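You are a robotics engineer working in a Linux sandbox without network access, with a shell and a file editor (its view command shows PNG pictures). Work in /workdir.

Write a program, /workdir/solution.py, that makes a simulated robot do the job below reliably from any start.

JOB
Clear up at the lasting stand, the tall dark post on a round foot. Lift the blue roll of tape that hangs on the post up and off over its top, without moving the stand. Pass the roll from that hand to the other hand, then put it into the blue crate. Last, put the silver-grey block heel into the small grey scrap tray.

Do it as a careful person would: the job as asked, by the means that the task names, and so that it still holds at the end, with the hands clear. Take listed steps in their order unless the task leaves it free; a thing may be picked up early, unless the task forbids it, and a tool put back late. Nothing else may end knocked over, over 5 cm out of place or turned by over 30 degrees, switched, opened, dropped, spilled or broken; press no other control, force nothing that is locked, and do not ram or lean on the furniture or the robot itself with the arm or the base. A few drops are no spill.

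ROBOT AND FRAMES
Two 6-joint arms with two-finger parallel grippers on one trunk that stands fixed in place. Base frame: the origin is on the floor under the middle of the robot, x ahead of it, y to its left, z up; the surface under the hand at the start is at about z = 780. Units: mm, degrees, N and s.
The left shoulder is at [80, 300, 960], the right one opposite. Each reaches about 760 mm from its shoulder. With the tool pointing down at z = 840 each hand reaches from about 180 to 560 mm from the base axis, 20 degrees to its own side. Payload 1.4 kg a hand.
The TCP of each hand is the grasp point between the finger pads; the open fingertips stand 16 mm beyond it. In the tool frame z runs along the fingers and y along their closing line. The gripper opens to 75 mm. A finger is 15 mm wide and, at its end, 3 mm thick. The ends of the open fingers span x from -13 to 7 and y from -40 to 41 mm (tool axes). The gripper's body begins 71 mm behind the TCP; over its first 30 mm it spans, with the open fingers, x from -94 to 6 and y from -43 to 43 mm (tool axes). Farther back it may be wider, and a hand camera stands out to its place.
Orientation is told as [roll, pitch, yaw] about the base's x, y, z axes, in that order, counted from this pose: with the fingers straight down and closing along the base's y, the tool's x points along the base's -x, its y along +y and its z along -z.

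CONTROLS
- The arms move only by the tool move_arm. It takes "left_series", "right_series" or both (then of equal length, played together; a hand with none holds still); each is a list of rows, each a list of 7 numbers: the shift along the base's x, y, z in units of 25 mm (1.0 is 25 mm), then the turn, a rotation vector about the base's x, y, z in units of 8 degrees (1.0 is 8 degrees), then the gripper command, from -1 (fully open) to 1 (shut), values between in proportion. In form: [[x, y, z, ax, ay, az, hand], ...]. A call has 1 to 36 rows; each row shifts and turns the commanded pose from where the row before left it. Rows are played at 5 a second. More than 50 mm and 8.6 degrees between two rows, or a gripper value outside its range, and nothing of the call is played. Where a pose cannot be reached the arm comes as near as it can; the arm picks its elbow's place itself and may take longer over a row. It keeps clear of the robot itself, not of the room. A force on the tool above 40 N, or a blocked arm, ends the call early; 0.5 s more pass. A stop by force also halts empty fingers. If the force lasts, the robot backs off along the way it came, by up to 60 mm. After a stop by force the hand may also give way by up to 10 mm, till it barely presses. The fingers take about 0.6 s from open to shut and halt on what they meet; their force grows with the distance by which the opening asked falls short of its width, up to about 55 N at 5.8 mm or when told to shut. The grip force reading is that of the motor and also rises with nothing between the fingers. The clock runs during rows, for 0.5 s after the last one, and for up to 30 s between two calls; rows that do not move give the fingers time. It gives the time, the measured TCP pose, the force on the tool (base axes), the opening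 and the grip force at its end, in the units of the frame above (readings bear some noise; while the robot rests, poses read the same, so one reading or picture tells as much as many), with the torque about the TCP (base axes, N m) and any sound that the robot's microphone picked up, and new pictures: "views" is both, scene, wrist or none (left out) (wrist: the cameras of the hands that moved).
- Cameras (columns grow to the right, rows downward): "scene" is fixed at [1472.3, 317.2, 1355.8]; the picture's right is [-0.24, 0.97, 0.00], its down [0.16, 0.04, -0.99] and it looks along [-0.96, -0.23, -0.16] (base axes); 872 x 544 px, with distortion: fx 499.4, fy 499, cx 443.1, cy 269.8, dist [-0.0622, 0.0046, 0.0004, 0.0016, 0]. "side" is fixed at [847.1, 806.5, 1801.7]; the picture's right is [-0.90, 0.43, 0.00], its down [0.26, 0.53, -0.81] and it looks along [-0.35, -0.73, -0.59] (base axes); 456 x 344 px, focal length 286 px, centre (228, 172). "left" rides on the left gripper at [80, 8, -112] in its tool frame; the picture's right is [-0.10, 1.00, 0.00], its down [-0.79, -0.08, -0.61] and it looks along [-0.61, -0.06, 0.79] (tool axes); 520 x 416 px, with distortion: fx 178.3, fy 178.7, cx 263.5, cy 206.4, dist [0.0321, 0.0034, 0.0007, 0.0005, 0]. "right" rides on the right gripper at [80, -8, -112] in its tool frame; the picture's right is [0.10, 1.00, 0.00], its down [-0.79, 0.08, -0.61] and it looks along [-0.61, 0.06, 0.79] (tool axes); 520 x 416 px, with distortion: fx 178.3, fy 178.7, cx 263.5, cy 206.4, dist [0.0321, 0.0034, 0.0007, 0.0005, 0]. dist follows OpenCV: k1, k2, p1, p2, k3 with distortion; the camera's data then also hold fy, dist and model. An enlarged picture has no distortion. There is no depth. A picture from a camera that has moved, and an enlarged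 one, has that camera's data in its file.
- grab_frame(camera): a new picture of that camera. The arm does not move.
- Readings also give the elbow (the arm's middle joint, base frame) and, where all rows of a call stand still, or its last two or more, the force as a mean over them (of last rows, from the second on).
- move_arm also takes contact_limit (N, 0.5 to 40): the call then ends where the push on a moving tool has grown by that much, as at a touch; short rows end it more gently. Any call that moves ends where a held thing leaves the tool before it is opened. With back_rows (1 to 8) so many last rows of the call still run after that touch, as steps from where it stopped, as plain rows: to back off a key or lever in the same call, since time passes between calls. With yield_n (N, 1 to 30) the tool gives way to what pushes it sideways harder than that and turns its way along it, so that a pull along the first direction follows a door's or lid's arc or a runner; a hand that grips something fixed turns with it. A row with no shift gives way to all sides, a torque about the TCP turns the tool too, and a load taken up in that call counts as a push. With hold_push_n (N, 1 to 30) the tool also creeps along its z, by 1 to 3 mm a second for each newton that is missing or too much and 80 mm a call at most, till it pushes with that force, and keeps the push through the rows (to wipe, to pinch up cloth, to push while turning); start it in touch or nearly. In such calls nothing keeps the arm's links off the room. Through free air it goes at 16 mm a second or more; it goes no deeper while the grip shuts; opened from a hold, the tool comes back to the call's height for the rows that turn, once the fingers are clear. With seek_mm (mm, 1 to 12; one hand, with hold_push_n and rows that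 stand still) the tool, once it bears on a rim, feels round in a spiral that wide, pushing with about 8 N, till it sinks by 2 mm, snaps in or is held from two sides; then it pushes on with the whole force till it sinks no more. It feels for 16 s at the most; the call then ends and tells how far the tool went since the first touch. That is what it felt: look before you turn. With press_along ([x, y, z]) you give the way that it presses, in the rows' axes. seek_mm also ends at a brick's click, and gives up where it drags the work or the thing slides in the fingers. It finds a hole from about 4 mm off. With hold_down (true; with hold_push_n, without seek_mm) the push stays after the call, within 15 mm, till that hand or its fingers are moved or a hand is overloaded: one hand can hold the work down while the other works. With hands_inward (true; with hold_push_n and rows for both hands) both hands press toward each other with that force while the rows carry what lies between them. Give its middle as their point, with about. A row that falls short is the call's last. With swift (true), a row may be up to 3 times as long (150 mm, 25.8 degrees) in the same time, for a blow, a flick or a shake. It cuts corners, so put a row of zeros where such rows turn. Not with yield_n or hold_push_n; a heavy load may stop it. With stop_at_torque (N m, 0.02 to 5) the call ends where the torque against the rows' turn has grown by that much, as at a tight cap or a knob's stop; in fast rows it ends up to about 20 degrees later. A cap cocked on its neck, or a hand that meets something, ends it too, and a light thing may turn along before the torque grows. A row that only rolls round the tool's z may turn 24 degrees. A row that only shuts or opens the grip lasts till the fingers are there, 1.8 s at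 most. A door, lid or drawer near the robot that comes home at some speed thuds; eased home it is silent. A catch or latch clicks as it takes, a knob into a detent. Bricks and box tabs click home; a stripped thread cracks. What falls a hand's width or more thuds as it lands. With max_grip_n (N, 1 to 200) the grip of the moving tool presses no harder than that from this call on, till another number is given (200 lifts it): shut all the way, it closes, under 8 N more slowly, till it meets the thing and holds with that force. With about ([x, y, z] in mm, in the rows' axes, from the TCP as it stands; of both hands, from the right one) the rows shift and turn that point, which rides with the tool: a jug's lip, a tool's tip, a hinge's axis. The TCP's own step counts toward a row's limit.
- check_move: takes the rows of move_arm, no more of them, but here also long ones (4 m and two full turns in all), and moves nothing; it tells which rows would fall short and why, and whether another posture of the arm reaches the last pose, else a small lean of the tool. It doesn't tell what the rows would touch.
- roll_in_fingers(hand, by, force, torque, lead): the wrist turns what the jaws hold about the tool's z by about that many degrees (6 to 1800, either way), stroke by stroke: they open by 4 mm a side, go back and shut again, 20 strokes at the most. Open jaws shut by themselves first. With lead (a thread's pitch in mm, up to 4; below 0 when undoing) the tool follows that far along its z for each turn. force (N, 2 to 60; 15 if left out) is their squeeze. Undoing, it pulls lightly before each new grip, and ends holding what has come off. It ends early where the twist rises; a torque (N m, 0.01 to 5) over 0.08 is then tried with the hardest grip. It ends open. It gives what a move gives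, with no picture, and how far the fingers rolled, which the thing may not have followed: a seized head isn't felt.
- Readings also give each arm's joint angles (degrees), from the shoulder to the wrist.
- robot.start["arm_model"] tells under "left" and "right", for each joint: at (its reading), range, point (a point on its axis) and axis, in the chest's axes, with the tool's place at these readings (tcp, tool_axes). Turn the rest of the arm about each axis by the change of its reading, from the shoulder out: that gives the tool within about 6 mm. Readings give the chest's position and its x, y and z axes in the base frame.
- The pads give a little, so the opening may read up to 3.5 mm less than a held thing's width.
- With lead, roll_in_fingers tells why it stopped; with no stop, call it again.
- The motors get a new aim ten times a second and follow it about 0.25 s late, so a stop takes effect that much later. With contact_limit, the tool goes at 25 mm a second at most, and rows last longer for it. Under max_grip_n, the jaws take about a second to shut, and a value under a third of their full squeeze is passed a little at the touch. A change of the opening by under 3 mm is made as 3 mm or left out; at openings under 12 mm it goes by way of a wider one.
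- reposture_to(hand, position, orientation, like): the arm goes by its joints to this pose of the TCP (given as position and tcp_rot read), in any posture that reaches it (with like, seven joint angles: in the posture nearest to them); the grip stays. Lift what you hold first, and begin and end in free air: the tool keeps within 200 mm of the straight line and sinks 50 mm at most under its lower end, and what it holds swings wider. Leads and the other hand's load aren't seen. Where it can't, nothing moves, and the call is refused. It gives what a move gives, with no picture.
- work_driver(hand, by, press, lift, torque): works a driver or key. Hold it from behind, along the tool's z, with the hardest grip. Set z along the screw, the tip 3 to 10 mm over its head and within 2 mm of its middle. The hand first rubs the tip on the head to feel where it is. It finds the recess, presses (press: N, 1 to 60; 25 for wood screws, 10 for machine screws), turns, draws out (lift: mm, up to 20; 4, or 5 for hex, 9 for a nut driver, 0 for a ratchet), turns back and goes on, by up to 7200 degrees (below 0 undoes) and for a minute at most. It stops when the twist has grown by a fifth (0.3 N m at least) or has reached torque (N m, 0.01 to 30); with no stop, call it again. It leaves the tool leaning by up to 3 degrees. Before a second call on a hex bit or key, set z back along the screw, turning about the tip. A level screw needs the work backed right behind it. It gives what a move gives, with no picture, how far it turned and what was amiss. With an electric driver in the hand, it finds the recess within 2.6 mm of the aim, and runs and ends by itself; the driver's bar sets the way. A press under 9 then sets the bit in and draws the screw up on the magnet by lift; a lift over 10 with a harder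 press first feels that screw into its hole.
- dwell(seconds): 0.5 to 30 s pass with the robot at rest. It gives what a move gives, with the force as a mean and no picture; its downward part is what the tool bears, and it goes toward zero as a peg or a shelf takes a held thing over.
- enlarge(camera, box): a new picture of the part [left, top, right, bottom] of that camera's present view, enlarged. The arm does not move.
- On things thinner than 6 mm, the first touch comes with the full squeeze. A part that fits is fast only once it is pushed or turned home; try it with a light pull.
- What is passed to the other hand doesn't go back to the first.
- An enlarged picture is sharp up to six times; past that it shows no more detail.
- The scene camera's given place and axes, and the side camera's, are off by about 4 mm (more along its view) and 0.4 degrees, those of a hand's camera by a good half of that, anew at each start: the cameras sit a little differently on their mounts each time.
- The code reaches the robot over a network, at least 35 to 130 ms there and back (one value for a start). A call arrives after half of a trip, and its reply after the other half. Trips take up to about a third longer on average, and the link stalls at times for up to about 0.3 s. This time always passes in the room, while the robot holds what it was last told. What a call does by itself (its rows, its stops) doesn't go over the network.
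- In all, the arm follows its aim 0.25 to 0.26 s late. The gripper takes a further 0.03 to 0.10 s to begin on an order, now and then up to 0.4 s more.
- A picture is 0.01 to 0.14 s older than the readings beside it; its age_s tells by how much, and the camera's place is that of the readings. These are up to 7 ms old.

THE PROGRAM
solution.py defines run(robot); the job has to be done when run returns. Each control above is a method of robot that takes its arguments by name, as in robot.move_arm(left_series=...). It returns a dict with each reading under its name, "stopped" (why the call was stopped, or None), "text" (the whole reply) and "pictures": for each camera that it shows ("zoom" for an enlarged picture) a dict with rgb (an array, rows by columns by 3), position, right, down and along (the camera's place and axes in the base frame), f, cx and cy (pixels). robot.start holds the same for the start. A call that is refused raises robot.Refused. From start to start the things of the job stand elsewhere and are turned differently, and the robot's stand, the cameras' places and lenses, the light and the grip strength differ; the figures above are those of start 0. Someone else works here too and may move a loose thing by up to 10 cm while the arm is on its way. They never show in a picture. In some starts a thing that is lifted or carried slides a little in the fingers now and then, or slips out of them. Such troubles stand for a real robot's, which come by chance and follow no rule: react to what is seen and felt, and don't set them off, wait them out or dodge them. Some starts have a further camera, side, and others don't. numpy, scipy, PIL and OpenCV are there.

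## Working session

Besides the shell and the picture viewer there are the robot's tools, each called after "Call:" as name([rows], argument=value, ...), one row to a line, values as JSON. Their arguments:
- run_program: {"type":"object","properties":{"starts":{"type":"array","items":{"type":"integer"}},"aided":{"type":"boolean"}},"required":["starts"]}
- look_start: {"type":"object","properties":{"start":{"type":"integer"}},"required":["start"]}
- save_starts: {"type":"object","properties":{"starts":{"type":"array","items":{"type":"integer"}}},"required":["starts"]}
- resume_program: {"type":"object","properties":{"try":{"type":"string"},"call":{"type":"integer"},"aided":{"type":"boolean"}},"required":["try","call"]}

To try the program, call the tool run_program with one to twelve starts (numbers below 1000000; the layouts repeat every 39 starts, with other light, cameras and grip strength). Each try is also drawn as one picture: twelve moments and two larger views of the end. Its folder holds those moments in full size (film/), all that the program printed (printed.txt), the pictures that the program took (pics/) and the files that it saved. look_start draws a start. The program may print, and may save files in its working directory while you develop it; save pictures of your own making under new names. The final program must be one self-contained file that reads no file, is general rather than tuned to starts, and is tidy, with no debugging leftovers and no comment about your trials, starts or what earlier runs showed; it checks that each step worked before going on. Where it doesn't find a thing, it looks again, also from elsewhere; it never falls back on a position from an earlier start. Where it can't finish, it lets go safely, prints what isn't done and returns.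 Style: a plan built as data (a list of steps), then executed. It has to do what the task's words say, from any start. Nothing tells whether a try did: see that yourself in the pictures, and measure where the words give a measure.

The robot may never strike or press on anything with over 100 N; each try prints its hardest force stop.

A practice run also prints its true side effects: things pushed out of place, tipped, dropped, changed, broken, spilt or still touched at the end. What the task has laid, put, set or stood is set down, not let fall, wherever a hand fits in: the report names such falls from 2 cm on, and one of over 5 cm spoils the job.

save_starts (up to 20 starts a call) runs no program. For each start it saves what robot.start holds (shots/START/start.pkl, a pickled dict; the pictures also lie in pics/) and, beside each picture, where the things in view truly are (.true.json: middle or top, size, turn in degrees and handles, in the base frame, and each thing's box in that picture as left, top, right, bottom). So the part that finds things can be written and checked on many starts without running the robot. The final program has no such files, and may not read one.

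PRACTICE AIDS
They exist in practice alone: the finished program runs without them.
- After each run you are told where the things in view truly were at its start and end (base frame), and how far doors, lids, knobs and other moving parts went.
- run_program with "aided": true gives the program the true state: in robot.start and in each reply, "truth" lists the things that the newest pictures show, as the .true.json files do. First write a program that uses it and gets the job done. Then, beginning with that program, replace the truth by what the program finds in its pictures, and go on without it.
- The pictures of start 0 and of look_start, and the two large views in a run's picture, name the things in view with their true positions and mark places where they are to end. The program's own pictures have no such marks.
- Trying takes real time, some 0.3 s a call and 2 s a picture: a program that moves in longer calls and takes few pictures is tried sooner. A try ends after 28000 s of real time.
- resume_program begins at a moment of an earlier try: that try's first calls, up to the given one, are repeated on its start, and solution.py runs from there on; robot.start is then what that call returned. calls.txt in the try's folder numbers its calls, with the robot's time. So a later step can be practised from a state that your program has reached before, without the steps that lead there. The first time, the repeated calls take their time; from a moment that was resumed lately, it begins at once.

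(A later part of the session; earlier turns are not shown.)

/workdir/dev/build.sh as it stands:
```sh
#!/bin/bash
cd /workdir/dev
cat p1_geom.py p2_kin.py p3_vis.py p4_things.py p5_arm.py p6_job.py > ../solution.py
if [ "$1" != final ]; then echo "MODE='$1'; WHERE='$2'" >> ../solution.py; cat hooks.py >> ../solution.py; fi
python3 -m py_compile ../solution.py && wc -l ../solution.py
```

```bash
cd /workdir/dev; cat p3_vis.py
```

```text
# ---------------------------------------------------------------- the things' shapes

class Shape:
    """A surface through copies of a convex outline, listed counter-clockwise and from its underside up.

    Each level is (x scale, y scale, x shift, z). `creases` are the levels that show as lines,
    `rim` is the level where its well-lit top begins, `blue` tells which edges to match it to,
    and `share` is the part of its lines that has to show for a full score.
    """

    def __init__(self, outline, levels, spacing, creases=(), rim=None, blue=False, share=0.75):
        levels = np.array(levels, float)
        flat = np.asarray(outline) * levels[:, None, :2] + levels[:, None, 2:3] * [1, 0]
        self.grid = V = np.concatenate([flat, np.broadcast_to(levels[:, None, 3:], flat.shape[:2] + (1,))], -1)
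        W = np.roll(V, -1, 1)
        self.corners = np.stack([V[:-1], W[:-1], W[1:], V[1:]], 2)
        self.middles = self.corners.mean(2)
        self.normals = unit(np.cross(W[1:] - V[:-1], V[1:] - W[:-1]))
        self.creases = np.isin(np.arange(len(V)), creases)[:, None]
        self.dimming = np.zeros((len(V), 1))  # 1 where a crease leads off the top, -1 where onto it
        if rim is not None:
            self.dimming[rim:rim + 2, 0] = -1, 1
        self.spacing, self.rim, self.blue, self.share = spacing, rim, blue, share

    def dots(self, starts, ends):
        """Evenly spaced points on line pieces, with the index of each one's piece."""
        run = np.concatenate([[0], np.cumsum(norm(ends - starts))])
        at = np.arange(self.spacing / 2, run[-1], self.spacing)
        k = np.searchsorted(run, at) - 1
        return starts[k] + unit(ends - starts)[k] * (at - run[k])[:, None], k

    def lines(self, eye):
        """Points on the lines seen from the eye, the ways along and across them, and their dimming."""
        V, W = self.grid, np.roll(self.grid, -1, 1)
        front = ((eye - self.middles) * self.normals).sum(-1) > 0
        below, above = np.pad(front, ((1, 0), (0, 0))), np.pad(front, ((0, 1), (0, 0)))
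        level = (below != above) | (self.creases & below)
        upright = front != np.roll(front, 1, 1)
        padded = np.pad(self.middles, ((1, 1), (0, 0), (0, 0)))
        faces = np.concatenate([np.where(below[..., None], padded[:-1], padded[1:])[level],
                                np.where(front[..., None], self.middles, np.roll(self.middles, 1, 1))[upright]])
        starts, ends = np.concatenate([V[level], V[:-1][upright]]), np.concatenate([W[level], V[1:][upright]])
        dimming = np.concatenate([(self.dimming * (below & above))[level], np.zeros(upright.sum())])
        points, k = self.dots(starts, ends)
        along = unit(ends - starts)[k]
        off = unit(np.cross(along, points - eye))
        off *= np.sign(((points - faces[k]) * off).sum(1))[:, None]
        seen = self.depth(eye, points, front) > norm(points - eye) - 6
        if self.blue:  # blue before blue makes no border
            seen &= np.isinf(self.depth(eye, points + 0.5 * off, front))
        return points[seen], along[seen], off[seen], dimming[k][seen]

    def depth(self, eye, points, front):
        """How far from the eye the rays through these points first meet one of the front faces."""
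        corners, normals = self.corners[front] - eye, self.normals[front]
        rays = unit(points - eye)
        sides = np.cross(np.roll(corners, -1, 1), corners)
        within = (rays @ sides.reshape(-1, 3).T).reshape(len(rays), len(corners), 4).min(-1) >= 0
        reach = (corners[:, 0] * normals).sum(-1) / np.minimum(rays @ normals.T, -1e-9)
        return np.where(within, reach, np.inf).min(1, initial=np.inf)


def circle(sides=60):
    return heading(np.arange(sides) * 360 / sides)[:, :2]


def rounded_box(length, width, corner):
    return np.concatenate([(np.array([length, width]) / 2 - corner) * np.sign(heading(a + 45.0)[:2])
                           + corner * heading(a + np.linspace(0, 90, 5))[:, :2] for a in range(0, 360, 90)])


def turned(profile):
    return [(r, r, 0, z) for r, z in profile]


ROLL_RADIUS, ROLL_CORE, ROLL_HOLE, ROLL_WIDTH = 56.0, 41.0, 38.0, 25.0  # the tape is wound on a card core
CAP_HEIGHT, PIN_HEIGHT = 30.0, 34.0
CRATE_SIZE, TRAY_SIZE, HEEL_SIZE = (400.0, 300.0, 170.0), (140.0, 100.0, 40.0), (56.0, 60.0, 50.0)
HEEL_SIDE = np.array([(28, 24), (25.5, 27.5), (17, 29.3), (7, 30), (-2, 29.3), (-10, 27.4), (-16.5, 24.3),
                      (-22, 19.8), (-25.5, 14.3), (-27.6, 7.5), (-28.3, 0)])

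# The origins: the middle of the roll and of the heel, the top of the post's cap, the middle of a container's rim.
TAPE_PROFILE = [(41, -12.5), (56, -12.5), (56, 12.5), (41, 12.5)]
TAPE = Shape(circle(), turned(TAPE_PROFILE), 2.0, blue=True)
ROLL = Shape(circle(), turned([(38, -12.5), *TAPE_PROFILE, (38, 12.5)]), 2.0, creases=[1, 2, 3, 4])
POST = Shape(circle(), turned([(16.15, -170), (16.15, -30), (19.8, -30), (22.4, -22), (24.7, -12), (24.9, -1),
                               (23.9, 0), (4.5, 0), (4.5, 31.7), (3, 33.7), (0, 33.7)]), 2.0, creases=[2])
CRATE = Shape(rounded_box(*CRATE_SIZE[:2], 6),
              [(0.99, 0.99, 0, -170), (0.99, 0.99, 0, -158), (0.965, 0.955, 0, -158), (0.98, 0.975, 0, -14),
               (1, 1, 0, -14), (1, 1, 0, 0), (0, 0, 0, 0)], 6.0, rim=5, blue=True)
TRAY = Shape(rounded_box(*TRAY_SIZE[:2], 11),
             [(0.96, 0.945, 0, -39), (1, 1, 0, 0), (0.973, 0.962, 0, 0), (0, 0, 0, 0)], 3.0, creases=[1, 2], rim=1)
HEEL = Shape(np.concatenate([HEEL_SIDE, HEEL_SIDE[-2::-1] * [1, -1]]),
             [(0, 0, 0.7, -25), (0.6, 0.6, 0.7, -25), (0.61, 0.61, 0.7, -20), (0.7, 0.7, 0.2, 4), (1, 1, -3, 25),
              (0, 0, -3, 25)], 2.0, creases=[1, 2, 4], rim=4)


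# ---------------------------------------------------------------- finding shapes in pictures

Fit = namedtuple("Fit", "T score info")


def sample(image, pixels):
    u, v = np.moveaxis(pixels.astype(np.float32), -1, 0)
    return cv2.remap(image, u.copy(), v.copy(), cv2.INTER_LINEAR, borderMode=cv2.BORDER_REPLICATE)


def blue_mask(rgb):
    red, green, blue = np.moveaxis(cv2.GaussianBlur(rgb.astype(np.float32), (0, 0), 1.0), -1, 0)
    mask = (blue - red > 0.25 * (blue + red + 12)) & (blue - green > 0.1 * (blue + green + 12))
    return cv2.morphologyEx(mask.astype(np.uint8), cv2.MORPH_OPEN, np.ones((2, 2), np.uint8))


def blue_edges(rgb, mask):
    """Points on the border of what is blue, to a fraction of a pixel, and their outward normals."""
    contours = [c[:, 0] for c in cv2.findContours(mask, cv2.RETR_LIST, cv2.CHAIN_APPROX_NONE)[0] if len(c) > 20]
    points = np.concatenate(contours + [[[0, 0]]])
    soft = cv2.GaussianBlur(mask.astype(np.float32), (0, 0), 2)
    normals = -unit(np.stack([cv2.Sobel(soft, -1, *d)[points[:, 1], points[:, 0]] for d in ((1, 0), (0, 1))], -1))
    colours = sample(rgb.astype(np.float32), points[:, None] + np.arange(-3, 4.1, 0.25)[:, None] * normals[:, None])
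    inner, outer = colours[:, :4].mean(1, keepdims=True), colours[:, -4:].mean(1, keepdims=True)
    share = ((colours - outer) * (inner - outer)).sum(-1) / (((inner - outer) ** 2).sum(-1) + 1)
    points = points + (np.clip(share, 0, 1).sum(1) / 4 - 3.125)[:, None] * normals
    return np.column_stack([points, normals, np.zeros(len(points))])


def all_edges(rgb):
    """Points where the colour changes, to a fraction of a pixel, each once for either way of its normal."""
    soft = np.sqrt(cv2.GaussianBlur(rgb.astype(np.float32), (0, 0), 1.1) + 4)
    gx, gy = (cv2.Sobel(soft, -1, *d) / 8 for d in ((1, 0), (0, 1)))
    xx, yy, xy = (gx * gx).mean(-1), (gy * gy).mean(-1), (gx * gy).mean(-1)
    strength = np.sqrt(xx + yy)
    v, u = np.nonzero(strength > max(0.05, 2.5 * np.median(strength)))
    normals = heading(np.degrees(np.arctan2(2 * xy[v, u], xx[v, u] - yy[v, u])) / 2)[:, :2]
    points = np.column_stack([u, v]).astype(float)
    before, at, after = (map_coordinates(strength, (points + s * normals)[:, ::-1].T, order=1, mode="nearest")
                         for s in (-1, 0, 1))
    peak = (at > before) & (at >= after)
    points = (points + normals * (0.5 * (after - before) / (2 * at - before - after + 1e-9))[:, None])[peak]
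    dimming = -np.sign(gx[v, u].sum(1) * normals[:, 0] + gy[v, u].sum(1) * normals[:, 1])
    edges = np.column_stack([points, normals[peak], dimming[peak]])
    return np.concatenate([edges, edges * [1, 1, -1, -1, -1]])


class View(Camera):
    """A picture in which shapes can be searched and fitted."""

    def __init__(self, picture):
        super().__init__(picture)
        self.blue, self.known_edges = blue_mask(self.rgb), {}

    def edges(self, shape):
        """Rows of pixel (2), normal (2) and dimming along the normal, with a store for their search trees."""
        if shape.blue not in self.known_edges:
            edges = blue_edges(self.rgb, self.blue) if shape.blue else all_edges(self.rgb)
            never_empty = np.concatenate([edges[self.shows(edges[:, :2])], [[-1e3, -1e3, 1, 0, 0]]])
            self.known_edges[shape.blue] = never_empty, {}
        return self.known_edges[shape.blue]

    def match(self, shape, T, reach):
        """The shape's lines at this pose, and how far each of their points is from a like edge, in pixels."""
        lines = shape.lines(apply(inv(T), [self.eye])[0])
        cells = self.project(apply(T, lines[0])) // (shape.spacing * self.f / norm(place(T) - self.eye))
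        apart = np.unique(cells @ [1, 1e5], return_index=True)[1]  # lines that fall together count once
        local, along, off, dimming = (values[apart] for values in lines)
        points = apply(T, local)
        pixels = self.project(points)
        normals = unit(self.project(apply(T, local + 0.2 * along)) - pixels)[:, ::-1] * [1, -1]
        flip = ((self.project(apply(T, local + 0.2 * off)) - pixels) * normals).sum(1) < 0
        normals[flip] *= -1
        edges, trees = self.edges(shape)
        lever = 6 if reach < 3 else 20 if reach < 10 else 60
        if lever not in trees:
            trees[lever] = cKDTree(edges * [1, 1, lever, lever, lever / 2])
        nearest = edges[trees[lever].query(np.column_stack([pixels, lever * normals, lever / 2 * dimming]))[1]]
        offset = nearest[:, :2] - pixels
        across = (offset * normals).sum(1)
        unlike = ((nearest[:, 2:4] * normals).sum(1) < (0.9 if reach < 3 else 0.7)) | (nearest[:, 4] * dimming < 0)
        distance = np.where(unlike, 1e3, np.maximum(np.abs(across), norm(offset) - 1.5))
        seen = self.shows(pixels)
        if shape.blue and reach <= 1:  # a line with blue on both sides can't be judged
            seen &= ~sample(self.blue, pixels[:, None] + np.array([[-2], [2], [5]]) * normals[:, None]).all(1)
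        return points[seen], normals[seen], across[seen], distance[seen], len(points)

    def fit(self, shape, T, spread, reach, frame=np.eye(3)):
        """Pull a pose onto the edges. It is trusted within `spread` (mm and degrees, per axis of `frame`), and
        its lines may be `reach` mm off. The score is the share of its lines that end up on edges."""
        scaled = np.kron(np.eye(2), frame) / spread
        start, prior = T, scaled @ scaled.T
        pixels = reach * self.f / norm(place(T) - self.eye)
        info = np.zeros((6, 6))
        for scale in np.concatenate([np.geomspace(max(pixels, 1.5), 1.5, 10), [1, 1, 1]]):
            points, normals, across, distance, _ = self.match(shape, T, scale)
            swings = np.radians(np.cross(np.eye(3)[:, None], points - place(T)))
            nudges = np.concatenate([np.broadcast_to(np.eye(3)[:, None], swings.shape), swings])
            J = ((self.project(points + 0.05 * nudges) - self.project(points)) * normals).sum(-1).T / 0.05
            weight = 1 / (1 + (distance / scale) ** 2) ** 2 * 60 / (len(points) + 1) / scale
            info = J.T @ (J * weight[:, None])
            T = moved(T, np.linalg.solve(info + prior, J.T @ (weight * across) - prior @ gap(start, T)))
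        *_, distance, count = self.match(shape, T, 1)
        return Fit(T, np.exp(-(distance / 1.6) ** 2).sum() / max(len(distance), shape.share * count, 1), info)

    def best_shifts(self, shape, templates, middle, radius, count):
        """Slide templates over the edges as cast on the level of `middle`; yields the best ones' indices and shifts.

        A template is a set of points on that level, counted from `middle`, and the slope of its line at each.
        """
        cell, bins = shape.spacing, 16
        half, pad = int(radius / cell), int(max(np.abs(dots).max() for dots, _ in templates) / cell) + 2
        points, normals, _ = np.split(self.edges(shape)[0], [2, 4], 1)
        flat = self.on_level(points, middle[2])
        slope = bearing(self.on_level(points + normals[:, ::-1] * [-1, 1], middle[2]) - flat)
        cells = np.rint((flat - middle)[:, :2] / cell).astype(int) + half + pad
        size = 2 * (half + pad) + 1
        inside = ((cells >= 0) & (cells < size)).all(1)
        maps = np.ones((bins, size, size), np.uint8)
        for nudge in (-0.5, 0.5):
            maps[(np.rint(slope[inside] * bins / 180 + nudge).astype(int) % bins, *cells[inside].T)] = 0
        maps = np.exp(-np.minimum([cv2.distanceTransform(m, cv2.DIST_L2, 3) for m in maps], 9) ** 2 / 4)
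        maps -= 0.7 * maps.mean(0)
        scores = np.zeros((len(templates), 2 * half + 1, 2 * half + 1), np.float32)
        for score, (dots, slopes) in zip(scores, templates):
            for (i, j, _), b in zip(np.rint(dots / cell).astype(int) + pad, np.rint(slopes * bins / 180).astype(int)):
                score += maps[b % bins, i:i + 2 * half + 1, j:j + 2 * half + 1]
            score /= np.sqrt(len(dots))
        for _ in range(count):
            k, i, j = np.unravel_index(scores.argmax(), scores.shape)
            yield k, cell * np.array([i - half, j - half, 0])
            scores[max(k - 3, 0):k + 4, max(i - 6, 0):i + 7, max(j - 6, 0):j + 7] = -np.inf

    def upright_guesses(self, shape, middle, radius, count):
        """Likely poses of an upright shape within `radius` of `middle`, at its height; it is told by its rim."""
        rim = shape.grid[shape.rim]
        lift, ahead = rim[0, 2] * Z, np.roll(rim, -1, 0)
        dots, piece = shape.dots(rim - lift, ahead - lift)
        yaws = np.arange(0, 360 if shape is HEEL else 180, np.degrees(2 * shape.spacing / norm(dots).max()))
        templates = [(dots[::2] @ rot(yaw * Z).T, bearing(ahead - rim)[piece[::2]] + yaw) for yaw in yaws]
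        return [pose(middle + shift, rot(yaws[k] * Z))
                for k, shift in self.best_shifts(shape, templates, middle + lift, radius, count)]

    def turned_guesses(self, shape, turns, middle, radius, count):
        """Likely poses of a shape that has one of these rotations; the radius has to be small."""
        if not self.shows(self.project(middle), -40) or self.eye[2] < middle[2] + 40:
            return []
        templates = []
        for turn in turns:
            local, along, *_ = shape.lines((self.eye - middle) @ turn)
            dots, ahead = (self.on_level(self.project(middle + p[::2] @ turn.T), middle[2])
                           for p in (local, local + along))
            templates.append((np.clip(dots - middle, -120, 120), bearing(ahead - dots)))
        return [pose(middle + shift, turns[k])
                for k, shift in self.best_shifts(shape, templates, middle, radius, count)]

    def roll_guesses(self):
        """The poses of the roll that could make a patch of blue, or a hole in one."""
        contours, family = cv2.findContours(self.blue, cv2.RETR_CCOMP, cv2.CHAIN_APPROX_SIMPLE)
        tilts, leans = grid([-70, -45, -25, -8, 8, 25, 45, 70], [-10, 10])
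        for k, contour in enumerate(contours):
            if cv2.contourArea(contour) < 40:
                continue
            rays = self.rays(cv2.convexHull(contour)[:, 0])
            a, b = np.unravel_index((rays @ rays.T).argmin(), (len(rays),) * 2)
            toward, long = unit(rays[a] + rays[b]), unit(rays[a] - rays[b])
            short = np.cross(toward, long)
            is_hole = family[0, k, 3] >= 0
            distance = 2 * (ROLL_CORE if is_hole else ROLL_RADIUS + 1) / norm(rays[a] - rays[b])
            middle = self.eye + distance * unit(toward + short * ((rays @ short).max() + (rays @ short).min()) / 2)
            normals = rot(leans[:, None] * toward) @ rot(tilts[:, None] * long) @ short
            behind = normals * np.sign(normals @ toward)[:, None] * is_hole * ROLL_WIDTH / 2
            yield from pose(middle + behind, axes(normals, long))
```

```bash
cd /workdir/dev; export OMP_NUM_THREADS=1; ./build.sh; cp p*.py hooks.py old4/
```

```text
1727 ../solution.py
```

Call:
run_program(starts=[429,430,431,432,433,434,435,436,437,438])

```text
start 429: the program ran to its end; ended at 253 s after 150 calls; force stops 0; side effects: none; picture: runs/024_start429/film.png
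truly, at the start (base frame, mm): masking tape middle [563.0, -241.0, 1235.0], turned -92.0 degrees; last crate middle [640.0, 350.0, 865.0], turned 0.0 degrees; block heel middle [543.0, -136.0, 816.0], turned -32.0 degrees; scrap tray middle [461.0, 57.0, 800.0], turned -129.0 degrees; lasting stand middle [561.0, -245.0, 1015.0], turned -90.0 degrees; insole board offcut middle [450.0, 66.0, 785.0], turned -48.0 degrees; sponge middle [600.0, -510.0, 796.0]; insole board offcut middle [498.0, 77.0, 785.0], turned -81.0 degrees; insole board offcut middle [448.0, 16.0, 785.0], turned -63.0 degrees; cement brush middle [460.0, -610.0, 788.0], turned 86.0 degrees; cement pot middle [590.0, -630.0, 808.0], turned -90.0 degrees; stand wing screw middle [586.0, -215.0, 1235.0], turned to 0.4 degrees (shut 0.0, open 180.0); staple carton flap middle [499.0, 645.0, 782.0], turned to 86.0 degrees (shut 0.0, open 88.0); stand pin middle [561.0, -245.0, 1268.0], turned to 0.5 degrees (shut 0.0, open 360.0)
truly, at the end (base frame, mm): masking tape middle [686.0, 360.0, 796.0], turned 16.0 degrees; last crate middle [640.0, 350.0, 865.0], turned 0.0 degrees; block heel middle [469.0, 57.0, 811.0], turned -21.0 degrees; scrap tray middle [461.0, 57.0, 800.0], turned -130.0 degrees; lasting stand middle [561.0, -245.0, 1015.0], turned -90.0 degrees; insole board offcut middle [450.0, 66.0, 785.0], turned -48.0 degrees; stand pin middle [561.0, -245.0, 1268.0], turned to 0.5 degrees (shut 0.0, open 360.0); stand wing screw middle [586.0, -215.0, 1235.0], turned to 0.4 degrees (shut 0.0, open 180.0); insole board offcut middle [498.0, 77.0, 785.0], turned -81.0 degrees; insole board offcut middle [448.0, 16.0, 785.0], turned -63.0 degrees; sponge middle [600.0, -510.0, 796.0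]; cement brush middle [460.0, -610.0, 788.0], turned 86.0 degrees; staple carton flap middle [499.0, 645.0, 782.0], turned to 86.0 degrees (shut 0.0, open 88.0)
truly, parts that move: stand wing screw turns from 0 (shut) to 180 (open) degrees: 0.4 at the start, 0.4 to 0.4 on the way, 0.4 at the end; staple carton flap turns from 0 (shut) to 88 (open) degrees: 86 at the start, 86 to 86 on the way, 86 at the end; stand pin turns from 0 (shut) to 360 (open) degrees: 0.5 at the start, 0.5 to 0.5 on the way, 0.5 at the end; magazine cover slides from 0 (shut) to 105 (open) mm: 0 at the start, 0 to 0 on the way, 0 at the end
Done: the roll is in the crate and the heel in the tray.

start 430: the program ran to its end; ended at 242 s after 138 calls; force stops 0; side effects: none; picture: runs/024_start430/film.png
truly, at the start (base frame, mm): masking tape middle [513.0, -341.0, 1235.0], turned -92.0 degrees; last crate middle [590.0, 250.0, 865.0], turned 0.0 degrees; block heel middle [493.0, -236.0, 816.0], turned -32.0 degrees; scrap tray middle [533.0, -44.0, 800.0], turned 51.0 degrees; lasting stand middle [511.0, -345.0, 1015.0], turned -90.0 degrees; insole board offcut middle [496.0, -65.0, 785.0], turned 100.0 degrees; insole board offcut middle [546.0, -3.0, 785.0], turned 118.0 degrees; magazine cover middle [495.0, 623.0, 799.0], slid to 0.0 (shut 0.0, open 105.0); insole board offcut middle [544.0, -53.0, 785.0], turned 133.0 degrees; air coupler middle [392.0, 671.0, 800.0], turned 99.0 degrees; sponge middle [550.0, -610.0, 796.0]; stapler trigger middle [536.0, 693.0, 800.0], turned to -0.0 degrees (shut 0.0, open 24.0); two-strap shoe last middle [720.0, 650.0, 832.0], turned 77.0 degrees; stand wing screw middle [536.0, -315.0, 1235.0], turned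 to 0.4 degrees (shut 0.0, open 180.0); air stapler middle [507.0, 694.0, 801.0], turned 99.0 degrees; stand pin middle [511.0, -345.0, 1268.0], turned to 0.5 degrees (shut 0.0, open 360.0)
truly, at the end (base frame, mm): masking tape middle [628.0, 259.0, 796.0], turned 14.0 degrees; last crate middle [590.0, 250.0, 865.0], turned 0.0 degrees; block heel middle [534.0, -39.0, 812.0], turned -23.0 degrees; scrap tray middle [533.0, -44.0, 800.0], turned 51.0 degrees; lasting stand middle [511.0, -345.0, 1015.0], turned -90.0 degrees; stand wing screw middle [536.0, -315.0, 1235.0], turned to 0.3 degrees (shut 0.0, open 180.0); stand pin middle [511.0, -345.0, 1268.0], turned to 0.5 degrees (shut 0.0, open 360.0); staple carton flap middle [449.0, 545.0, 782.0], turned to 86.0 degrees (shut 0.0, open 88.0); insole board offcut middle [496.0, -65.0, 785.0], turned 100.0 degrees; staple strip middle [498.0, 567.0, 784.0], turned -147.0 degrees; staple strip middle [486.0, 580.0, 784.0], turned -147.0 degrees; insole board offcut middle [544.0, -53.0, 785.0], turned 133.0 degrees; staple carton middle [505.0, 581.0, 791.0], turned -147.0 degrees; magazine cover middle [495.0, 623.0, 799.0], slid to 0.0 (shut 0.0, open 105.0); insole board offcut middle [546.0, -3.0, 785.0], turned 118.0 degrees; air coupler middle [392.0, 671.0, 800.0], turned 99.0 degrees
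truly, parts that move: magazine cover slides from 0 (shut) to 105 (open) mm: 0 at the start, 0 to 0 on the way, 0 at the end; stapler trigger turns from 0 (shut) to 24 (open) degrees: -0 at the start, -0 to -0 on the way, -0 at the end; stand wing screw turns from 0 (shut) to 180 (open) degrees: 0.4 at the start, 0.3 to 0.4 on the way, 0.3 at the end; stand pin turns from 0 (shut) to 360 (open) degrees: 0.5 at the start, 0.5 to 0.5 on the way, 0.5 at the end; staple carton flap turns from 0 (shut) to 88 (open) degrees: 86 at the start, 86 to 86 on the way, 86 at the end
Done: the roll is in the crate and the heel in the tray.

start 431: the program ran to its end; ended at 236 s after 141 calls; force stops 0; side effects: none; picture: runs/024_start431/film.png
truly, at the start (base frame, mm): masking tape middle [513.0, -341.0, 1235.0], turned -92.0 degrees; last crate middle [590.0, 250.0, 865.0], turned 0.0 degrees; block heel middle [493.0, -236.0, 816.0], turned -32.0 degrees; scrap tray middle [466.0, 2.0, 800.0], turned -83.0 degrees; lasting stand middle [511.0, -345.0, 1015.0], turned -90.0 degrees; insole board offcut middle [477.0, 43.0, 785.0], turned -34.0 degrees; staple carton middle [505.0, 581.0, 791.0], turned -147.0 degrees; insole board offcut middle [452.0, 0.0, 785.0], turned -1.0 degrees; insole board offcut middle [487.0, -36.0, 785.0], turned -16.0 degrees; magazine cover middle [495.0, 623.0, 799.0], slid to 0.0 (shut 0.0, open 105.0); air coupler middle [392.0, 671.0, 800.0], turned 99.0 degrees; sponge middle [550.0, -610.0, 796.0]; stapler trigger middle [536.0, 693.0, 800.0], turned to -0.0 degrees (shut 0.0, open 24.0); two-strap shoe last middle [720.0, 650.0, 832.0], turned 77.0 degrees; stand wing screw middle [536.0, -315.0,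 1235.0], turned to 0.4 degrees (shut 0.0, open 180.0); stand pin middle [511.0, -345.0, 1268.0], turned to 0.5 degrees (shut 0.0, open 360.0)
truly, at the end (base frame, mm): masking tape middle [616.0, 231.0, 796.0], turned -14.0 degrees; last crate middle [590.0, 250.0, 865.0], turned 0.0 degrees; block heel middle [474.0, 6.0, 811.0], turned 11.0 degrees; scrap tray middle [466.0, 2.0, 800.0], turned -83.0 degrees; lasting stand middle [511.0, -345.0, 1015.0], turned -90.0 degrees; stand wing screw middle [536.0, -315.0, 1235.0], turned to 0.4 degrees (shut 0.0, open 180.0); stand pin middle [511.0, -345.0, 1268.0], turned to 0.5 degrees (shut 0.0, open 360.0); staple carton flap middle [449.0, 545.0, 782.0], turned to 86.0 degrees (shut 0.0, open 88.0); insole board offcut middle [487.0, -36.0, 785.0], turned -16.0 degrees; insole board offcut middle [477.0, 43.0, 785.0], turned -34.0 degrees; insole board offcut middle [452.0, 0.0, 785.0], turned -1.0 degrees; staple strip middle [498.0, 567.0, 784.0], turned -147.0 degrees; staple strip middle [486.0, 580.0, 784.0], turned -147.0 degrees; staple carton middle [505.0, 581.0, 791.0], turned -147.0 degrees; magazine cover middle [495.0, 623.0, 799.0], slid to 0.0 (shut 0.0, open 105.0); sponge middle [550.0, -610.0, 796.0]
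truly, parts that move: magazine cover slides from 0 (shut) to 105 (open) mm: 0 at the start, 0 to 0 on the way, 0 at the end; stapler trigger turns from 0 (shut) to 24 (open) degrees: -0 at the start, -0 to -0 on the way, -0 at the end; stand wing screw turns from 0 (shut) to 180 (open) degrees: 0.4 at the start, 0.4 to 0.4 on the way, 0.4 at the end; stand pin turns from 0 (shut) to 360 (open) degrees: 0.5 at the start, 0.5 to 0.5 on the way, 0.5 at the end; staple carton flap turns from 0 (shut) to 88 (open) degrees: 86 at the start, 86 to 86 on the way, 86 at the end
Done: the roll is in the crate and the heel in the tray.

start 432: the program ran to its end; ended at 238 s after 139 calls; force stops 0; side effects: none; picture: runs/024_start432/film.png
truly, at the start (base frame, mm): masking tape middle [613.0, -291.0, 1235.0], turned -92.0 degrees; last crate middle [690.0, 300.0, 865.0], turned 0.0 degrees; block heel middle [593.0, -186.0, 816.0], turned -32.0 degrees; scrap tray middle [571.0, -13.0, 800.0], turned -102.0 degrees; lasting stand middle [611.0, -295.0, 1015.0], turned -90.0 degrees; insole board offcut middle [578.0, -56.0, 785.0], turned -35.0 degrees; insole board offcut middle [557.0, -10.0, 785.0], turned -20.0 degrees; sponge middle [650.0, -560.0, 796.0]; insole board offcut middle [595.0, 22.0, 785.0], turned -53.0 degrees; staple carton flap middle [549.0, 595.0, 782.0], turned to 86.0 degrees (shut 0.0, open 88.0); cement brush middle [510.0, -660.0, 788.0], turned 86.0 degrees; stand wing screw middle [636.0, -265.0, 1235.0], turned to 0.4 degrees (shut 0.0, open 180.0); stand pin middle [611.0, -295.0, 1268.0], turned to 0.5 degrees (shut 0.0, open 360.0); staple strip middle [598.0, 617.0, 784.0], turned -147.0 degrees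; staple strip middle [586.0, 630.0, 784.0], turned -147.0 degrees
truly, at the end (base frame, mm): masking tape middle [682.0, 313.0, 796.0], turned -20.0 degrees; last crate middle [690.0, 300.0, 865.0], turned 0.0 degrees; block heel middle [576.0, -10.0, 811.0], turned 0.0 degrees; scrap tray middle [571.0, -13.0, 800.0], turned -102.0 degrees; lasting stand middle [611.0, -295.0, 1015.0], turned -90.0 degrees; stand wing screw middle [636.0, -265.0, 1235.0], turned to 0.4 degrees (shut 0.0, open 180.0); stand pin middle [611.0, -295.0, 1268.0], turned to 0.5 degrees (shut 0.0, open 360.0); insole board offcut middle [578.0, -56.0, 785.0], turned -35.0 degrees; insole board offcut middle [557.0, -10.0, 785.0], turned -20.0 degrees
truly, parts that move: staple carton flap turns from 0 (shut) to 88 (open) degrees: 86 at the start, 86 to 86 on the way, 86 at the end; stand wing screw turns from 0 (shut) to 180 (open) degrees: 0.4 at the start, 0.4 to 0.4 on the way, 0.4 at the end; stand pin turns from 0 (shut) to 360 (open) degrees: 0.5 at the start, 0.5 to 0.5 on the way, 0.5 at the end; magazine cover slides from 0 (shut) to 105 (open) mm: 0 at the start, 0 to 0 on the way, 0 at the end; stapler trigger turns from 0 (shut) to 24 (open) degrees: -0 at the start, -0 to -0 on the way, -0 at the end
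Done: the roll is in the crate and the heel in the tray.

start 433: the program ran to its end; ended at 236 s after 142 calls; force stops 0; side effects: none; picture: runs/024_start433/film.png
truly, at the start (base frame, mm): masking tape middle [513.0, -341.0, 1235.0], turned -92.0 degrees; last crate middle [590.0, 250.0, 865.0], turned 0.0 degrees; block heel middle [493.0, -236.0, 816.0], turned -32.0 degrees; scrap tray middle [435.0, -69.0, 800.0], turned -135.0 degrees; lasting stand middle [511.0, -345.0, 1015.0], turned -90.0 degrees; insole board offcut middle [418.0, -109.0, 785.0], turned -68.0 degrees; insole board offcut middle [425.0, -59.0, 785.0], turned -53.0 degrees; staple carton middle [505.0, 581.0, 791.0], turned -147.0 degrees; insole board offcut middle [474.0, -52.0, 785.0], turned -86.0 degrees; magazine cover middle [495.0, 623.0, 799.0], slid to 0.0 (shut 0.0, open 105.0); air coupler middle [392.0, 671.0, 800.0], turned 99.0 degrees; sponge middle [550.0, -610.0, 796.0]; two-strap shoe last middle [720.0, 650.0, 832.0], turned 77.0 degrees; stand wing screw middle [536.0, -315.0, 1235.0], turned to 0.4 degrees (shut 0.0, open 180.0); air stapler middle [507.0, 694.0, 801.0], turned 99.0 degrees; stand pin middle [511.0, -345.0, 1268.0], turned to 0.5 degrees (shut 0.0, open 360.0)
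truly, at the end (base frame, mm): masking tape middle [598.0, 228.0, 796.0], turned -20.0 degrees; last crate middle [590.0, 250.0, 865.0], turned 0.0 degrees; block heel middle [438.0, -68.0, 812.0], turned -43.0 degrees; scrap tray middle [435.0, -69.0, 800.0], turned -135.0 degrees; lasting stand middle [511.0, -345.0, 1015.0], turned -90.0 degrees; stand wing screw middle [536.0, -315.0, 1235.0], turned to 0.3 degrees (shut 0.0, open 180.0); insole board offcut middle [418.0, -109.0, 785.0], turned -68.0 degrees; stand pin middle [511.0, -345.0, 1268.0], turned to 0.5 degrees (shut 0.0, open 360.0); insole board offcut middle [425.0, -59.0, 785.0], turned -53.0 degrees; staple carton flap middle [449.0, 545.0, 782.0], turned to 86.0 degrees (shut 0.0, open 88.0); insole board offcut middle [474.0, -52.0, 785.0], turned -86.0 degrees; staple strip middle [498.0, 567.0, 784.0], turned -147.0 degrees; staple strip middle [486.0, 580.0, 784.0], turned -147.0 degrees; staple carton middle [505.0, 581.0, 791.0], turned -147.0 degrees; magazine cover middle [495.0, 623.0, 799.0], slid to 0.0 (shut 0.0, open 105.0); air coupler middle [392.0, 671.0, 800.0], turned 99.0 degrees
truly, parts that move: magazine cover slides from 0 (shut) to 105 (open) mm: 0 at the start, 0 to 0 on the way, 0 at the end; stand wing screw turns from 0 (shut) to 180 (open) degrees: 0.4 at the start, 0.3 to 0.4 on the way, 0.3 at the end; stand pin turns from 0 (shut) to 360 (open) degrees: 0.5 at the start, 0.5 to 0.5 on the way, 0.5 at the end; staple carton flap turns from 0 (shut) to 88 (open) degrees: 86 at the start, 86 to 86 on the way, 86 at the end
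Done: the roll is in the crate and the heel in the tray.

start 434: the program ran to its end; ended at 233 s after 137 calls; force stops 0; side effects: none; picture: runs/024_start434/film.png
truly, at the start (base frame, mm): masking tape middle [563.0, -341.0, 1235.0], turned -92.0 degrees; last crate middle [640.0, 250.0, 865.0], turned 0.0 degrees; block heel middle [543.0, -236.0, 816.0], turned -32.0 degrees; scrap tray middle [586.0, -73.0, 800.0], turned -17.0 degrees; lasting stand middle [561.0, -345.0, 1015.0], turned -90.0 degrees; insole board offcut middle [582.0, -86.0, 785.0], turned 65.0 degrees; insole board offcut middle [553.0, -46.0, 785.0], turned 32.0 degrees; staple carton flap middle [499.0, 545.0, 782.0], turned to 86.0 degrees (shut 0.0, open 88.0); staple strip middle [548.0, 567.0, 784.0], turned -147.0 degrees; staple strip middle [536.0, 580.0, 784.0], turned -147.0 degrees; sponge middle [600.0, -610.0, 796.0]; staple carton middle [555.0, 581.0, 791.0], turned -147.0 degrees; stand wing screw middle [586.0, -315.0, 1235.0], turned to 0.4 degrees (shut 0.0, open 180.0); air coupler middle [442.0, 671.0, 800.0], turned 99.0 degrees; magazine cover middle [545.0, 623.0, 799.0], slid to 0.0 (shut 0.0, open 105.0); stand pin middle [561.0, -345.0, 1268.0], turned to 0.5 degrees (shut 0.0, open 360.0)
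truly, at the end (base frame, mm): masking tape middle [671.0, 254.0, 796.0], turned 42.0 degrees; last crate middle [640.0, 250.0, 865.0], turned 0.0 degrees; block heel middle [588.0, -68.0, 811.0], turned 53.0 degrees; scrap tray middle [586.0, -73.0, 800.0], turned -17.0 degrees; lasting stand middle [561.0, -345.0, 1015.0], turned -90.0 degrees; stand wing screw middle [586.0, -315.0, 1235.0], turned to 0.3 degrees (shut 0.0, open 180.0); stand pin middle [561.0, -345.0, 1268.0], turned to 0.5 degrees (shut 0.0, open 360.0); staple carton flap middle [499.0, 545.0, 782.0], turned to 86.0 degrees (shut 0.0, open 88.0); insole board offcut middle [553.0, -46.0, 785.0], turned 32.0 degrees; staple strip middle [548.0, 567.0, 784.0], turned -147.0 degrees; staple strip middle [536.0, 580.0, 784.0], turned -147.0 degrees; staple carton middle [555.0, 581.0, 791.0], turned -147.0 degrees
truly, parts that move: staple carton flap turns from 0 (shut) to 88 (open) degrees: 86 at the start, 86 to 86 on the way, 86 at the end; stand wing screw turns from 0 (shut) to 180 (open) degrees: 0.4 at the start, 0.3 to 0.4 on the way, 0.3 at the end; magazine cover slides from 0 (shut) to 105 (open) mm: 0 at the start, 0 to 0 on the way, 0 at the end; stand pin turns from 0 (shut) to 360 (open) degrees: 0.5 at the start, 0.5 to 0.5 on the way, 0.5 at the end; safety foot slides from 0 (shut) to 5 (open) mm: -0 at the start, -0 to -0 on the way, -0 at the end
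Done: the roll is in the crate and the heel in the tray.

start 435: the program ran to its end; ended at 250 s after 148 calls; force stops 0; side effects: none; picture: runs/024_start435/film.png
truly, at the start (base frame, mm): masking tape middle [513.0, -441.0, 1235.0], turned -92.0 degrees; last crate middle [590.0, 150.0, 865.0], turned 0.0 degrees; block heel middle [493.0, -336.0, 816.0], turned -32.0 degrees; scrap tray middle [475.0, -172.0, 800.0], turned -128.0 degrees; staple carton flap middle [449.0, 445.0, 782.0], turned to 86.0 degrees (shut 0.0, open 88.0); insole board offcut middle [463.0, -214.0, 785.0], turned -61.0 degrees; staple strip middle [486.0, 480.0, 784.0], turned -147.0 degrees; staple strip middle [498.0, 467.0, 784.0], turned -147.0 degrees; staple carton middle [505.0, 481.0, 791.0], turned -147.0 degrees; insole board offcut middle [464.0, -163.0, 785.0], turned -46.0 degrees; magazine cover middle [495.0, 523.0, 799.0], slid to 0.0 (shut 0.0, open 105.0); lasting stand middle [511.0, -445.0, 1015.0], turned -90.0 degrees; air coupler middle [392.0, 571.0, 800.0], turned 99.0 degrees; stapler trigger middle [536.0, 593.0, 800.0], turned to -0.0 degrees (shut 0.0, open 24.0); air stapler middle [507.0, 594.0, 801.0], turned 99.0 degrees; safety foot middle [612.0, 572.0, 796.0], slid to -0.0 (shut 0.0, open 5.0)
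truly, at the end (base frame, mm): masking tape middle [622.0, 124.0, 796.0], turned 5.0 degrees; last crate middle [590.0, 150.0, 865.0], turned 0.0 degrees; block heel middle [481.0, -172.0, 811.0], turned -40.0 degrees; scrap tray middle [475.0, -172.0, 800.0], turned -128.0 degrees; insole board offcut middle [463.0, -214.0, 785.0], turned -61.0 degrees; lasting stand middle [511.0, -445.0, 1015.0], turned -90.0 degrees; insole board offcut middle [464.0, -163.0, 785.0], turned -46.0 degrees; staple carton flap middle [449.0, 445.0, 782.0], turned to 86.0 degrees (shut 0.0, open 88.0); insole board offcut middle [512.0, -151.0, 785.0], turned -79.0 degrees; stand wing screw middle [536.0, -415.0, 1235.0], turned to 0.3 degrees (shut 0.0, open 180.0); staple carton middle [505.0, 481.0, 791.0], turned -147.0 degrees; stand pin middle [511.0, -445.0, 1268.0], turned to 0.5 degrees (shut 0.0, open 360.0); air coupler middle [392.0, 571.0, 800.0], turned 99.0 degrees; magazine cover middle [495.0, 523.0, 799.0], slid to 0.0 (shut 0.0, open 105.0); stapler trigger middle [536.0, 593.0, 800.0], turned to -0.0 degrees (shut 0.0, open 24.0); air stapler middle [507.0, 594.0, 801.0], turned 99.0 degrees
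truly, parts that move: staple carton flap turns from 0 (shut) to 88 (open) degrees: 86 at the start, 86 to 86 on the way, 86 at the end; magazine cover slides from 0 (shut) to 105 (open) mm: 0 at the start, 0 to 0 on the way, 0 at the end; stapler trigger turns from 0 (shut) to 24 (open) degrees: -0 at the start, -0 to -0 on the way, -0 at the end; safety foot slides from 0 (shut) to 5 (open) mm: -0 at the start, -0 to -0 on the way, -0 at the end; stand wing screw turns from 0 (shut) to 180 (open) degrees: 0.4 at the start, 0.3 to 0.4 on the way, 0.3 at the end; stand pin turns from 0 (shut) to 360 (open) degrees: 0.5 at the start, 0.5 to 0.5 on the way, 0.5 at the end
put the heel into the tray: the heel isn't where it was
Done: the roll is in the crate and the heel in the tray.

start 436: the program ran to its end; ended at 233 s after 143 calls; force stops 0; side effects: none; picture: runs/024_start436/film.png
truly, at the start (base frame, mm): masking tape middle [513.0, -341.0, 1235.0], turned -92.0 degrees; last crate middle [590.0, 250.0, 865.0], turned 0.0 degrees; block heel middle [493.0, -236.0, 816.0], turned -32.0 degrees; scrap tray middle [408.0, -49.0, 800.0], turned 70.0 degrees; lasting stand middle [511.0, -345.0, 1015.0], turned -90.0 degrees; insole board offcut middle [380.0, -81.0, 785.0], turned 119.0 degrees; staple carton flap middle [449.0, 545.0, 782.0], turned to 86.0 degrees (shut 0.0, open 88.0); insole board offcut middle [421.0, -54.0, 785.0], turned 152.0 degrees; staple carton middle [505.0, 581.0, 791.0], turned -147.0 degrees; insole board offcut middle [407.0, -6.0, 785.0], turned 137.0 degrees; magazine cover middle [495.0, 623.0, 799.0], slid to 0.0 (shut 0.0, open 105.0); air coupler middle [392.0, 671.0, 800.0], turned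 99.0 degrees; sponge middle [550.0, -610.0, 796.0]; two-strap shoe last middle [720.0, 650.0, 832.0], turned 77.0 degrees; stand wing screw middle [536.0, -315.0, 1235.0], turned to 0.4 degrees (shut 0.0, open 180.0); air stapler middle [507.0, 694.0, 801.0], turned 99.0 degrees
truly, at the end (base frame, mm): masking tape middle [615.0, 227.0, 796.0], turned 4.0 degrees; last crate middle [590.0, 250.0, 865.0], turned 0.0 degrees; block heel middle [411.0, -43.0, 812.0], turned -23.0 degrees; scrap tray middle [408.0, -49.0, 800.0], turned 70.0 degrees; lasting stand middle [511.0, -345.0, 1015.0], turned -90.0 degrees; stand wing screw middle [536.0, -315.0, 1235.0], turned to 0.3 degrees (shut 0.0, open 180.0); stand pin middle [511.0, -345.0, 1268.0], turned to 0.5 degrees (shut 0.0, open 360.0); insole board offcut middle [380.0, -81.0, 785.0], turned 119.0 degrees; insole board offcut middle [421.0, -54.0, 785.0], turned 152.0 degrees; staple carton flap middle [449.0, 545.0, 782.0], turned to 86.0 degrees (shut 0.0, open 88.0); insole board offcut middle [407.0, -6.0, 785.0], turned 137.0 degrees; staple strip middle [498.0, 567.0, 784.0], turned -147.0 degrees; staple strip middle [486.0, 580.0, 784.0], turned -147.0 degrees; staple carton middle [505.0, 581.0, 791.0], turned -147.0 degrees; magazine cover middle [495.0, 623.0, 799.0], slid to 0.0 (shut 0.0, open 105.0); air coupler middle [392.0, 671.0, 800.0], turned 99.0 degrees
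truly, parts that move: staple carton flap turns from 0 (shut) to 88 (open) degrees: 86 at the start, 86 to 86 on the way, 86 at the end; magazine cover slides from 0 (shut) to 105 (open) mm: 0 at the start, 0 to 0 on the way, 0 at the end; stand wing screw turns from 0 (shut) to 180 (open) degrees: 0.4 at the start, 0.2 to 0.4 on the way, 0.3 at the end; stand pin turns from 0 (shut) to 360 (open) degrees: 0.5 at the start, 0.5 to 0.5 on the way, 0.5 at the end
Done: the roll is in the crate and the heel in the tray.

start 437: the program ran to its end; ended at 256 s after 143 calls; force stops 0; side effects: none; picture: runs/024_start437/film.png
truly, at the start (base frame, mm): masking tape middle [513.0, -341.0, 1235.0], turned -92.0 degrees; last crate middle [590.0, 250.0, 865.0], turned 0.0 degrees; block heel middle [493.0, -236.0, 816.0], turned -32.0 degrees; scrap tray middle [523.0, -7.0, 800.0], turned 83.0 degrees; lasting stand middle [511.0, -345.0, 1015.0], turned -90.0 degrees; insole board offcut middle [512.0, 35.0, 785.0], turned 150.0 degrees; staple carton middle [505.0, 581.0, 791.0], turned -147.0 degrees; insole board offcut middle [537.0, -9.0, 785.0], turned 165.0 degrees; insole board offcut middle [503.0, -44.0, 785.0], turned 132.0 degrees; magazine cover middle [495.0, 623.0, 799.0], slid to 0.0 (shut 0.0, open 105.0); air coupler middle [392.0, 671.0, 800.0], turned 99.0 degrees; sponge middle [550.0, -610.0, 796.0]; two-strap shoe last middle [720.0, 650.0, 832.0], turned 77.0 degrees; stand wing screw middle [536.0, -315.0, 1235.0], turned to 0.4 degrees (shut 0.0, open 180.0); air stapler middle [507.0, 694.0, 801.0], turned 99.0 degrees; stand pin middle [511.0, -345.0, 1268.0], turned to 0.5 degrees (shut 0.0, open 360.0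)
truly, at the end (base frame, mm): masking tape middle [626.0, 253.0, 796.0], turned 53.0 degrees; last crate middle [590.0, 250.0, 865.0], turned 0.0 degrees; block heel middle [527.0, -2.0, 812.0], turned 11.0 degrees; scrap tray middle [523.0, -7.0, 800.0], turned 83.0 degrees; lasting stand middle [511.0, -345.0, 1015.0], turned -90.0 degrees; stand wing screw middle [536.0, -315.0, 1235.0], turned to 0.3 degrees (shut 0.0, open 180.0); stand pin middle [511.0, -345.0, 1268.0], turned to 0.5 degrees (shut 0.0, open 360.0); staple carton flap middle [449.0, 545.0, 782.0], turned to 86.0 degrees (shut 0.0, open 88.0); insole board offcut middle [503.0, -44.0, 785.0], turned 132.0 degrees; insole board offcut middle [512.0, 35.0, 785.0], turned 150.0 degrees; staple strip middle [498.0, 567.0, 784.0], turned -147.0 degrees; staple strip middle [486.0, 580.0, 784.0], turned -147.0 degrees; staple carton middle [505.0, 581.0, 791.0], turned -147.0 degrees; magazine cover middle [495.0, 623.0, 799.0], slid to 0.0 (shut 0.0, open 105.0); insole board offcut middle [537.0, -8.0, 785.0], turned 165.0 degrees; air coupler middle [392.0, 671.0, 800.0], turned 99.0 degrees
truly, parts that move: magazine cover slides from 0 (shut) to 105 (open) mm: 0 at the start, 0 to 0 on the way, 0 at the end; stand wing screw turns from 0 (shut) to 180 (open) degrees: 0.4 at the start, 0.3 to 0.4 on the way, 0.3 at the end; stand pin turns from 0 (shut) to 360 (open) degrees: 0.5 at the start, 0.5 to 0.5 on the way, 0.5 at the end; staple carton flap turns from 0 (shut) to 88 (open) degrees: 86 at the start, 86 to 86 on the way, 86 at the end
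put the roll into the crate: the roll has slid in the fingers
Done: the roll is in the crate and the heel in the tray.

start 438: the program ran to its end; ended at 239 s after 134 calls; force stops 0; side effects: none; picture: runs/024_start438/film.png
truly, at the start (base frame, mm): masking tape middle [563.0, -241.0, 1235.0], turned -92.0 degrees; last crate middle [640.0, 350.0, 865.0], turned 0.0 degrees; block heel middle [543.0, -136.0, 816.0], turned -32.0 degrees; scrap tray middle [501.0, 83.0, 800.0], turned -155.0 degrees; lasting stand middle [561.0, -245.0, 1015.0], turned -90.0 degrees; insole board offcut middle [495.0, 96.0, 785.0], turned -73.0 degrees; sponge middle [600.0, -510.0, 796.0]; insole board offcut middle [471.0, 52.0, 785.0], turned -88.0 degrees; insole board offcut middle [543.0, 85.0, 785.0], turned -106.0 degrees; cement brush middle [460.0, -610.0, 788.0], turned 86.0 degrees; cement pot middle [590.0, -630.0, 808.0], turned -90.0 degrees; stand wing screw middle [586.0, -215.0, 1235.0], turned to 0.4 degrees (shut 0.0, open 180.0); staple carton flap middle [499.0, 645.0, 782.0], turned to 86.0 degrees (shut 0.0, open 88.0); stand pin middle [561.0, -245.0, 1268.0], turned to 0.5 degrees (shut 0.0, open 360.0)
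truly, at the end (base frame, mm): masking tape middle [675.0, 325.0, 796.0], turned 7.0 degrees; last crate middle [640.0, 350.0, 865.0], turned 0.0 degrees; block heel middle [488.0, 76.0, 811.0], turned 90.0 degrees; scrap tray middle [501.0, 83.0, 800.0], turned -155.0 degrees; lasting stand middle [561.0, -245.0, 1015.0], turned -90.0 degrees; stand pin middle [561.0, -245.0, 1268.0], turned to 0.5 degrees (shut 0.0, open 360.0); stand wing screw middle [586.0, -215.0, 1235.0], turned to 0.2 degrees (shut 0.0, open 180.0); insole board offcut middle [495.0, 96.0, 785.0], turned -73.0 degrees; insole board offcut middle [471.0, 52.0, 785.0], turned -88.0 degrees; insole board offcut middle [543.0, 85.0, 785.0], turned -106.0 degrees; sponge middle [600.0, -510.0, 796.0]; cement brush middle [460.0, -610.0, 788.0], turned 86.0 degrees
truly, parts that move: stand wing screw turns from 0 (shut) to 180 (open) degrees: 0.4 at the start, 0.2 to 0.4 on the way, 0.2 at the end; staple carton flap turns from 0 (shut) to 88 (open) degrees: 86 at the start, 86 to 86 on the way, 86 at the end; stand pin turns from 0 (shut) to 360 (open) degrees: 0.5 at the start, 0.5 to 0.5 on the way, 0.5 at the end; magazine cover slides from 0 (shut) to 105 (open) mm: 0 at the start, 0 to 0 on the way, 0 at the end
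Done: the roll is in the crate and the heel in the tray.
```

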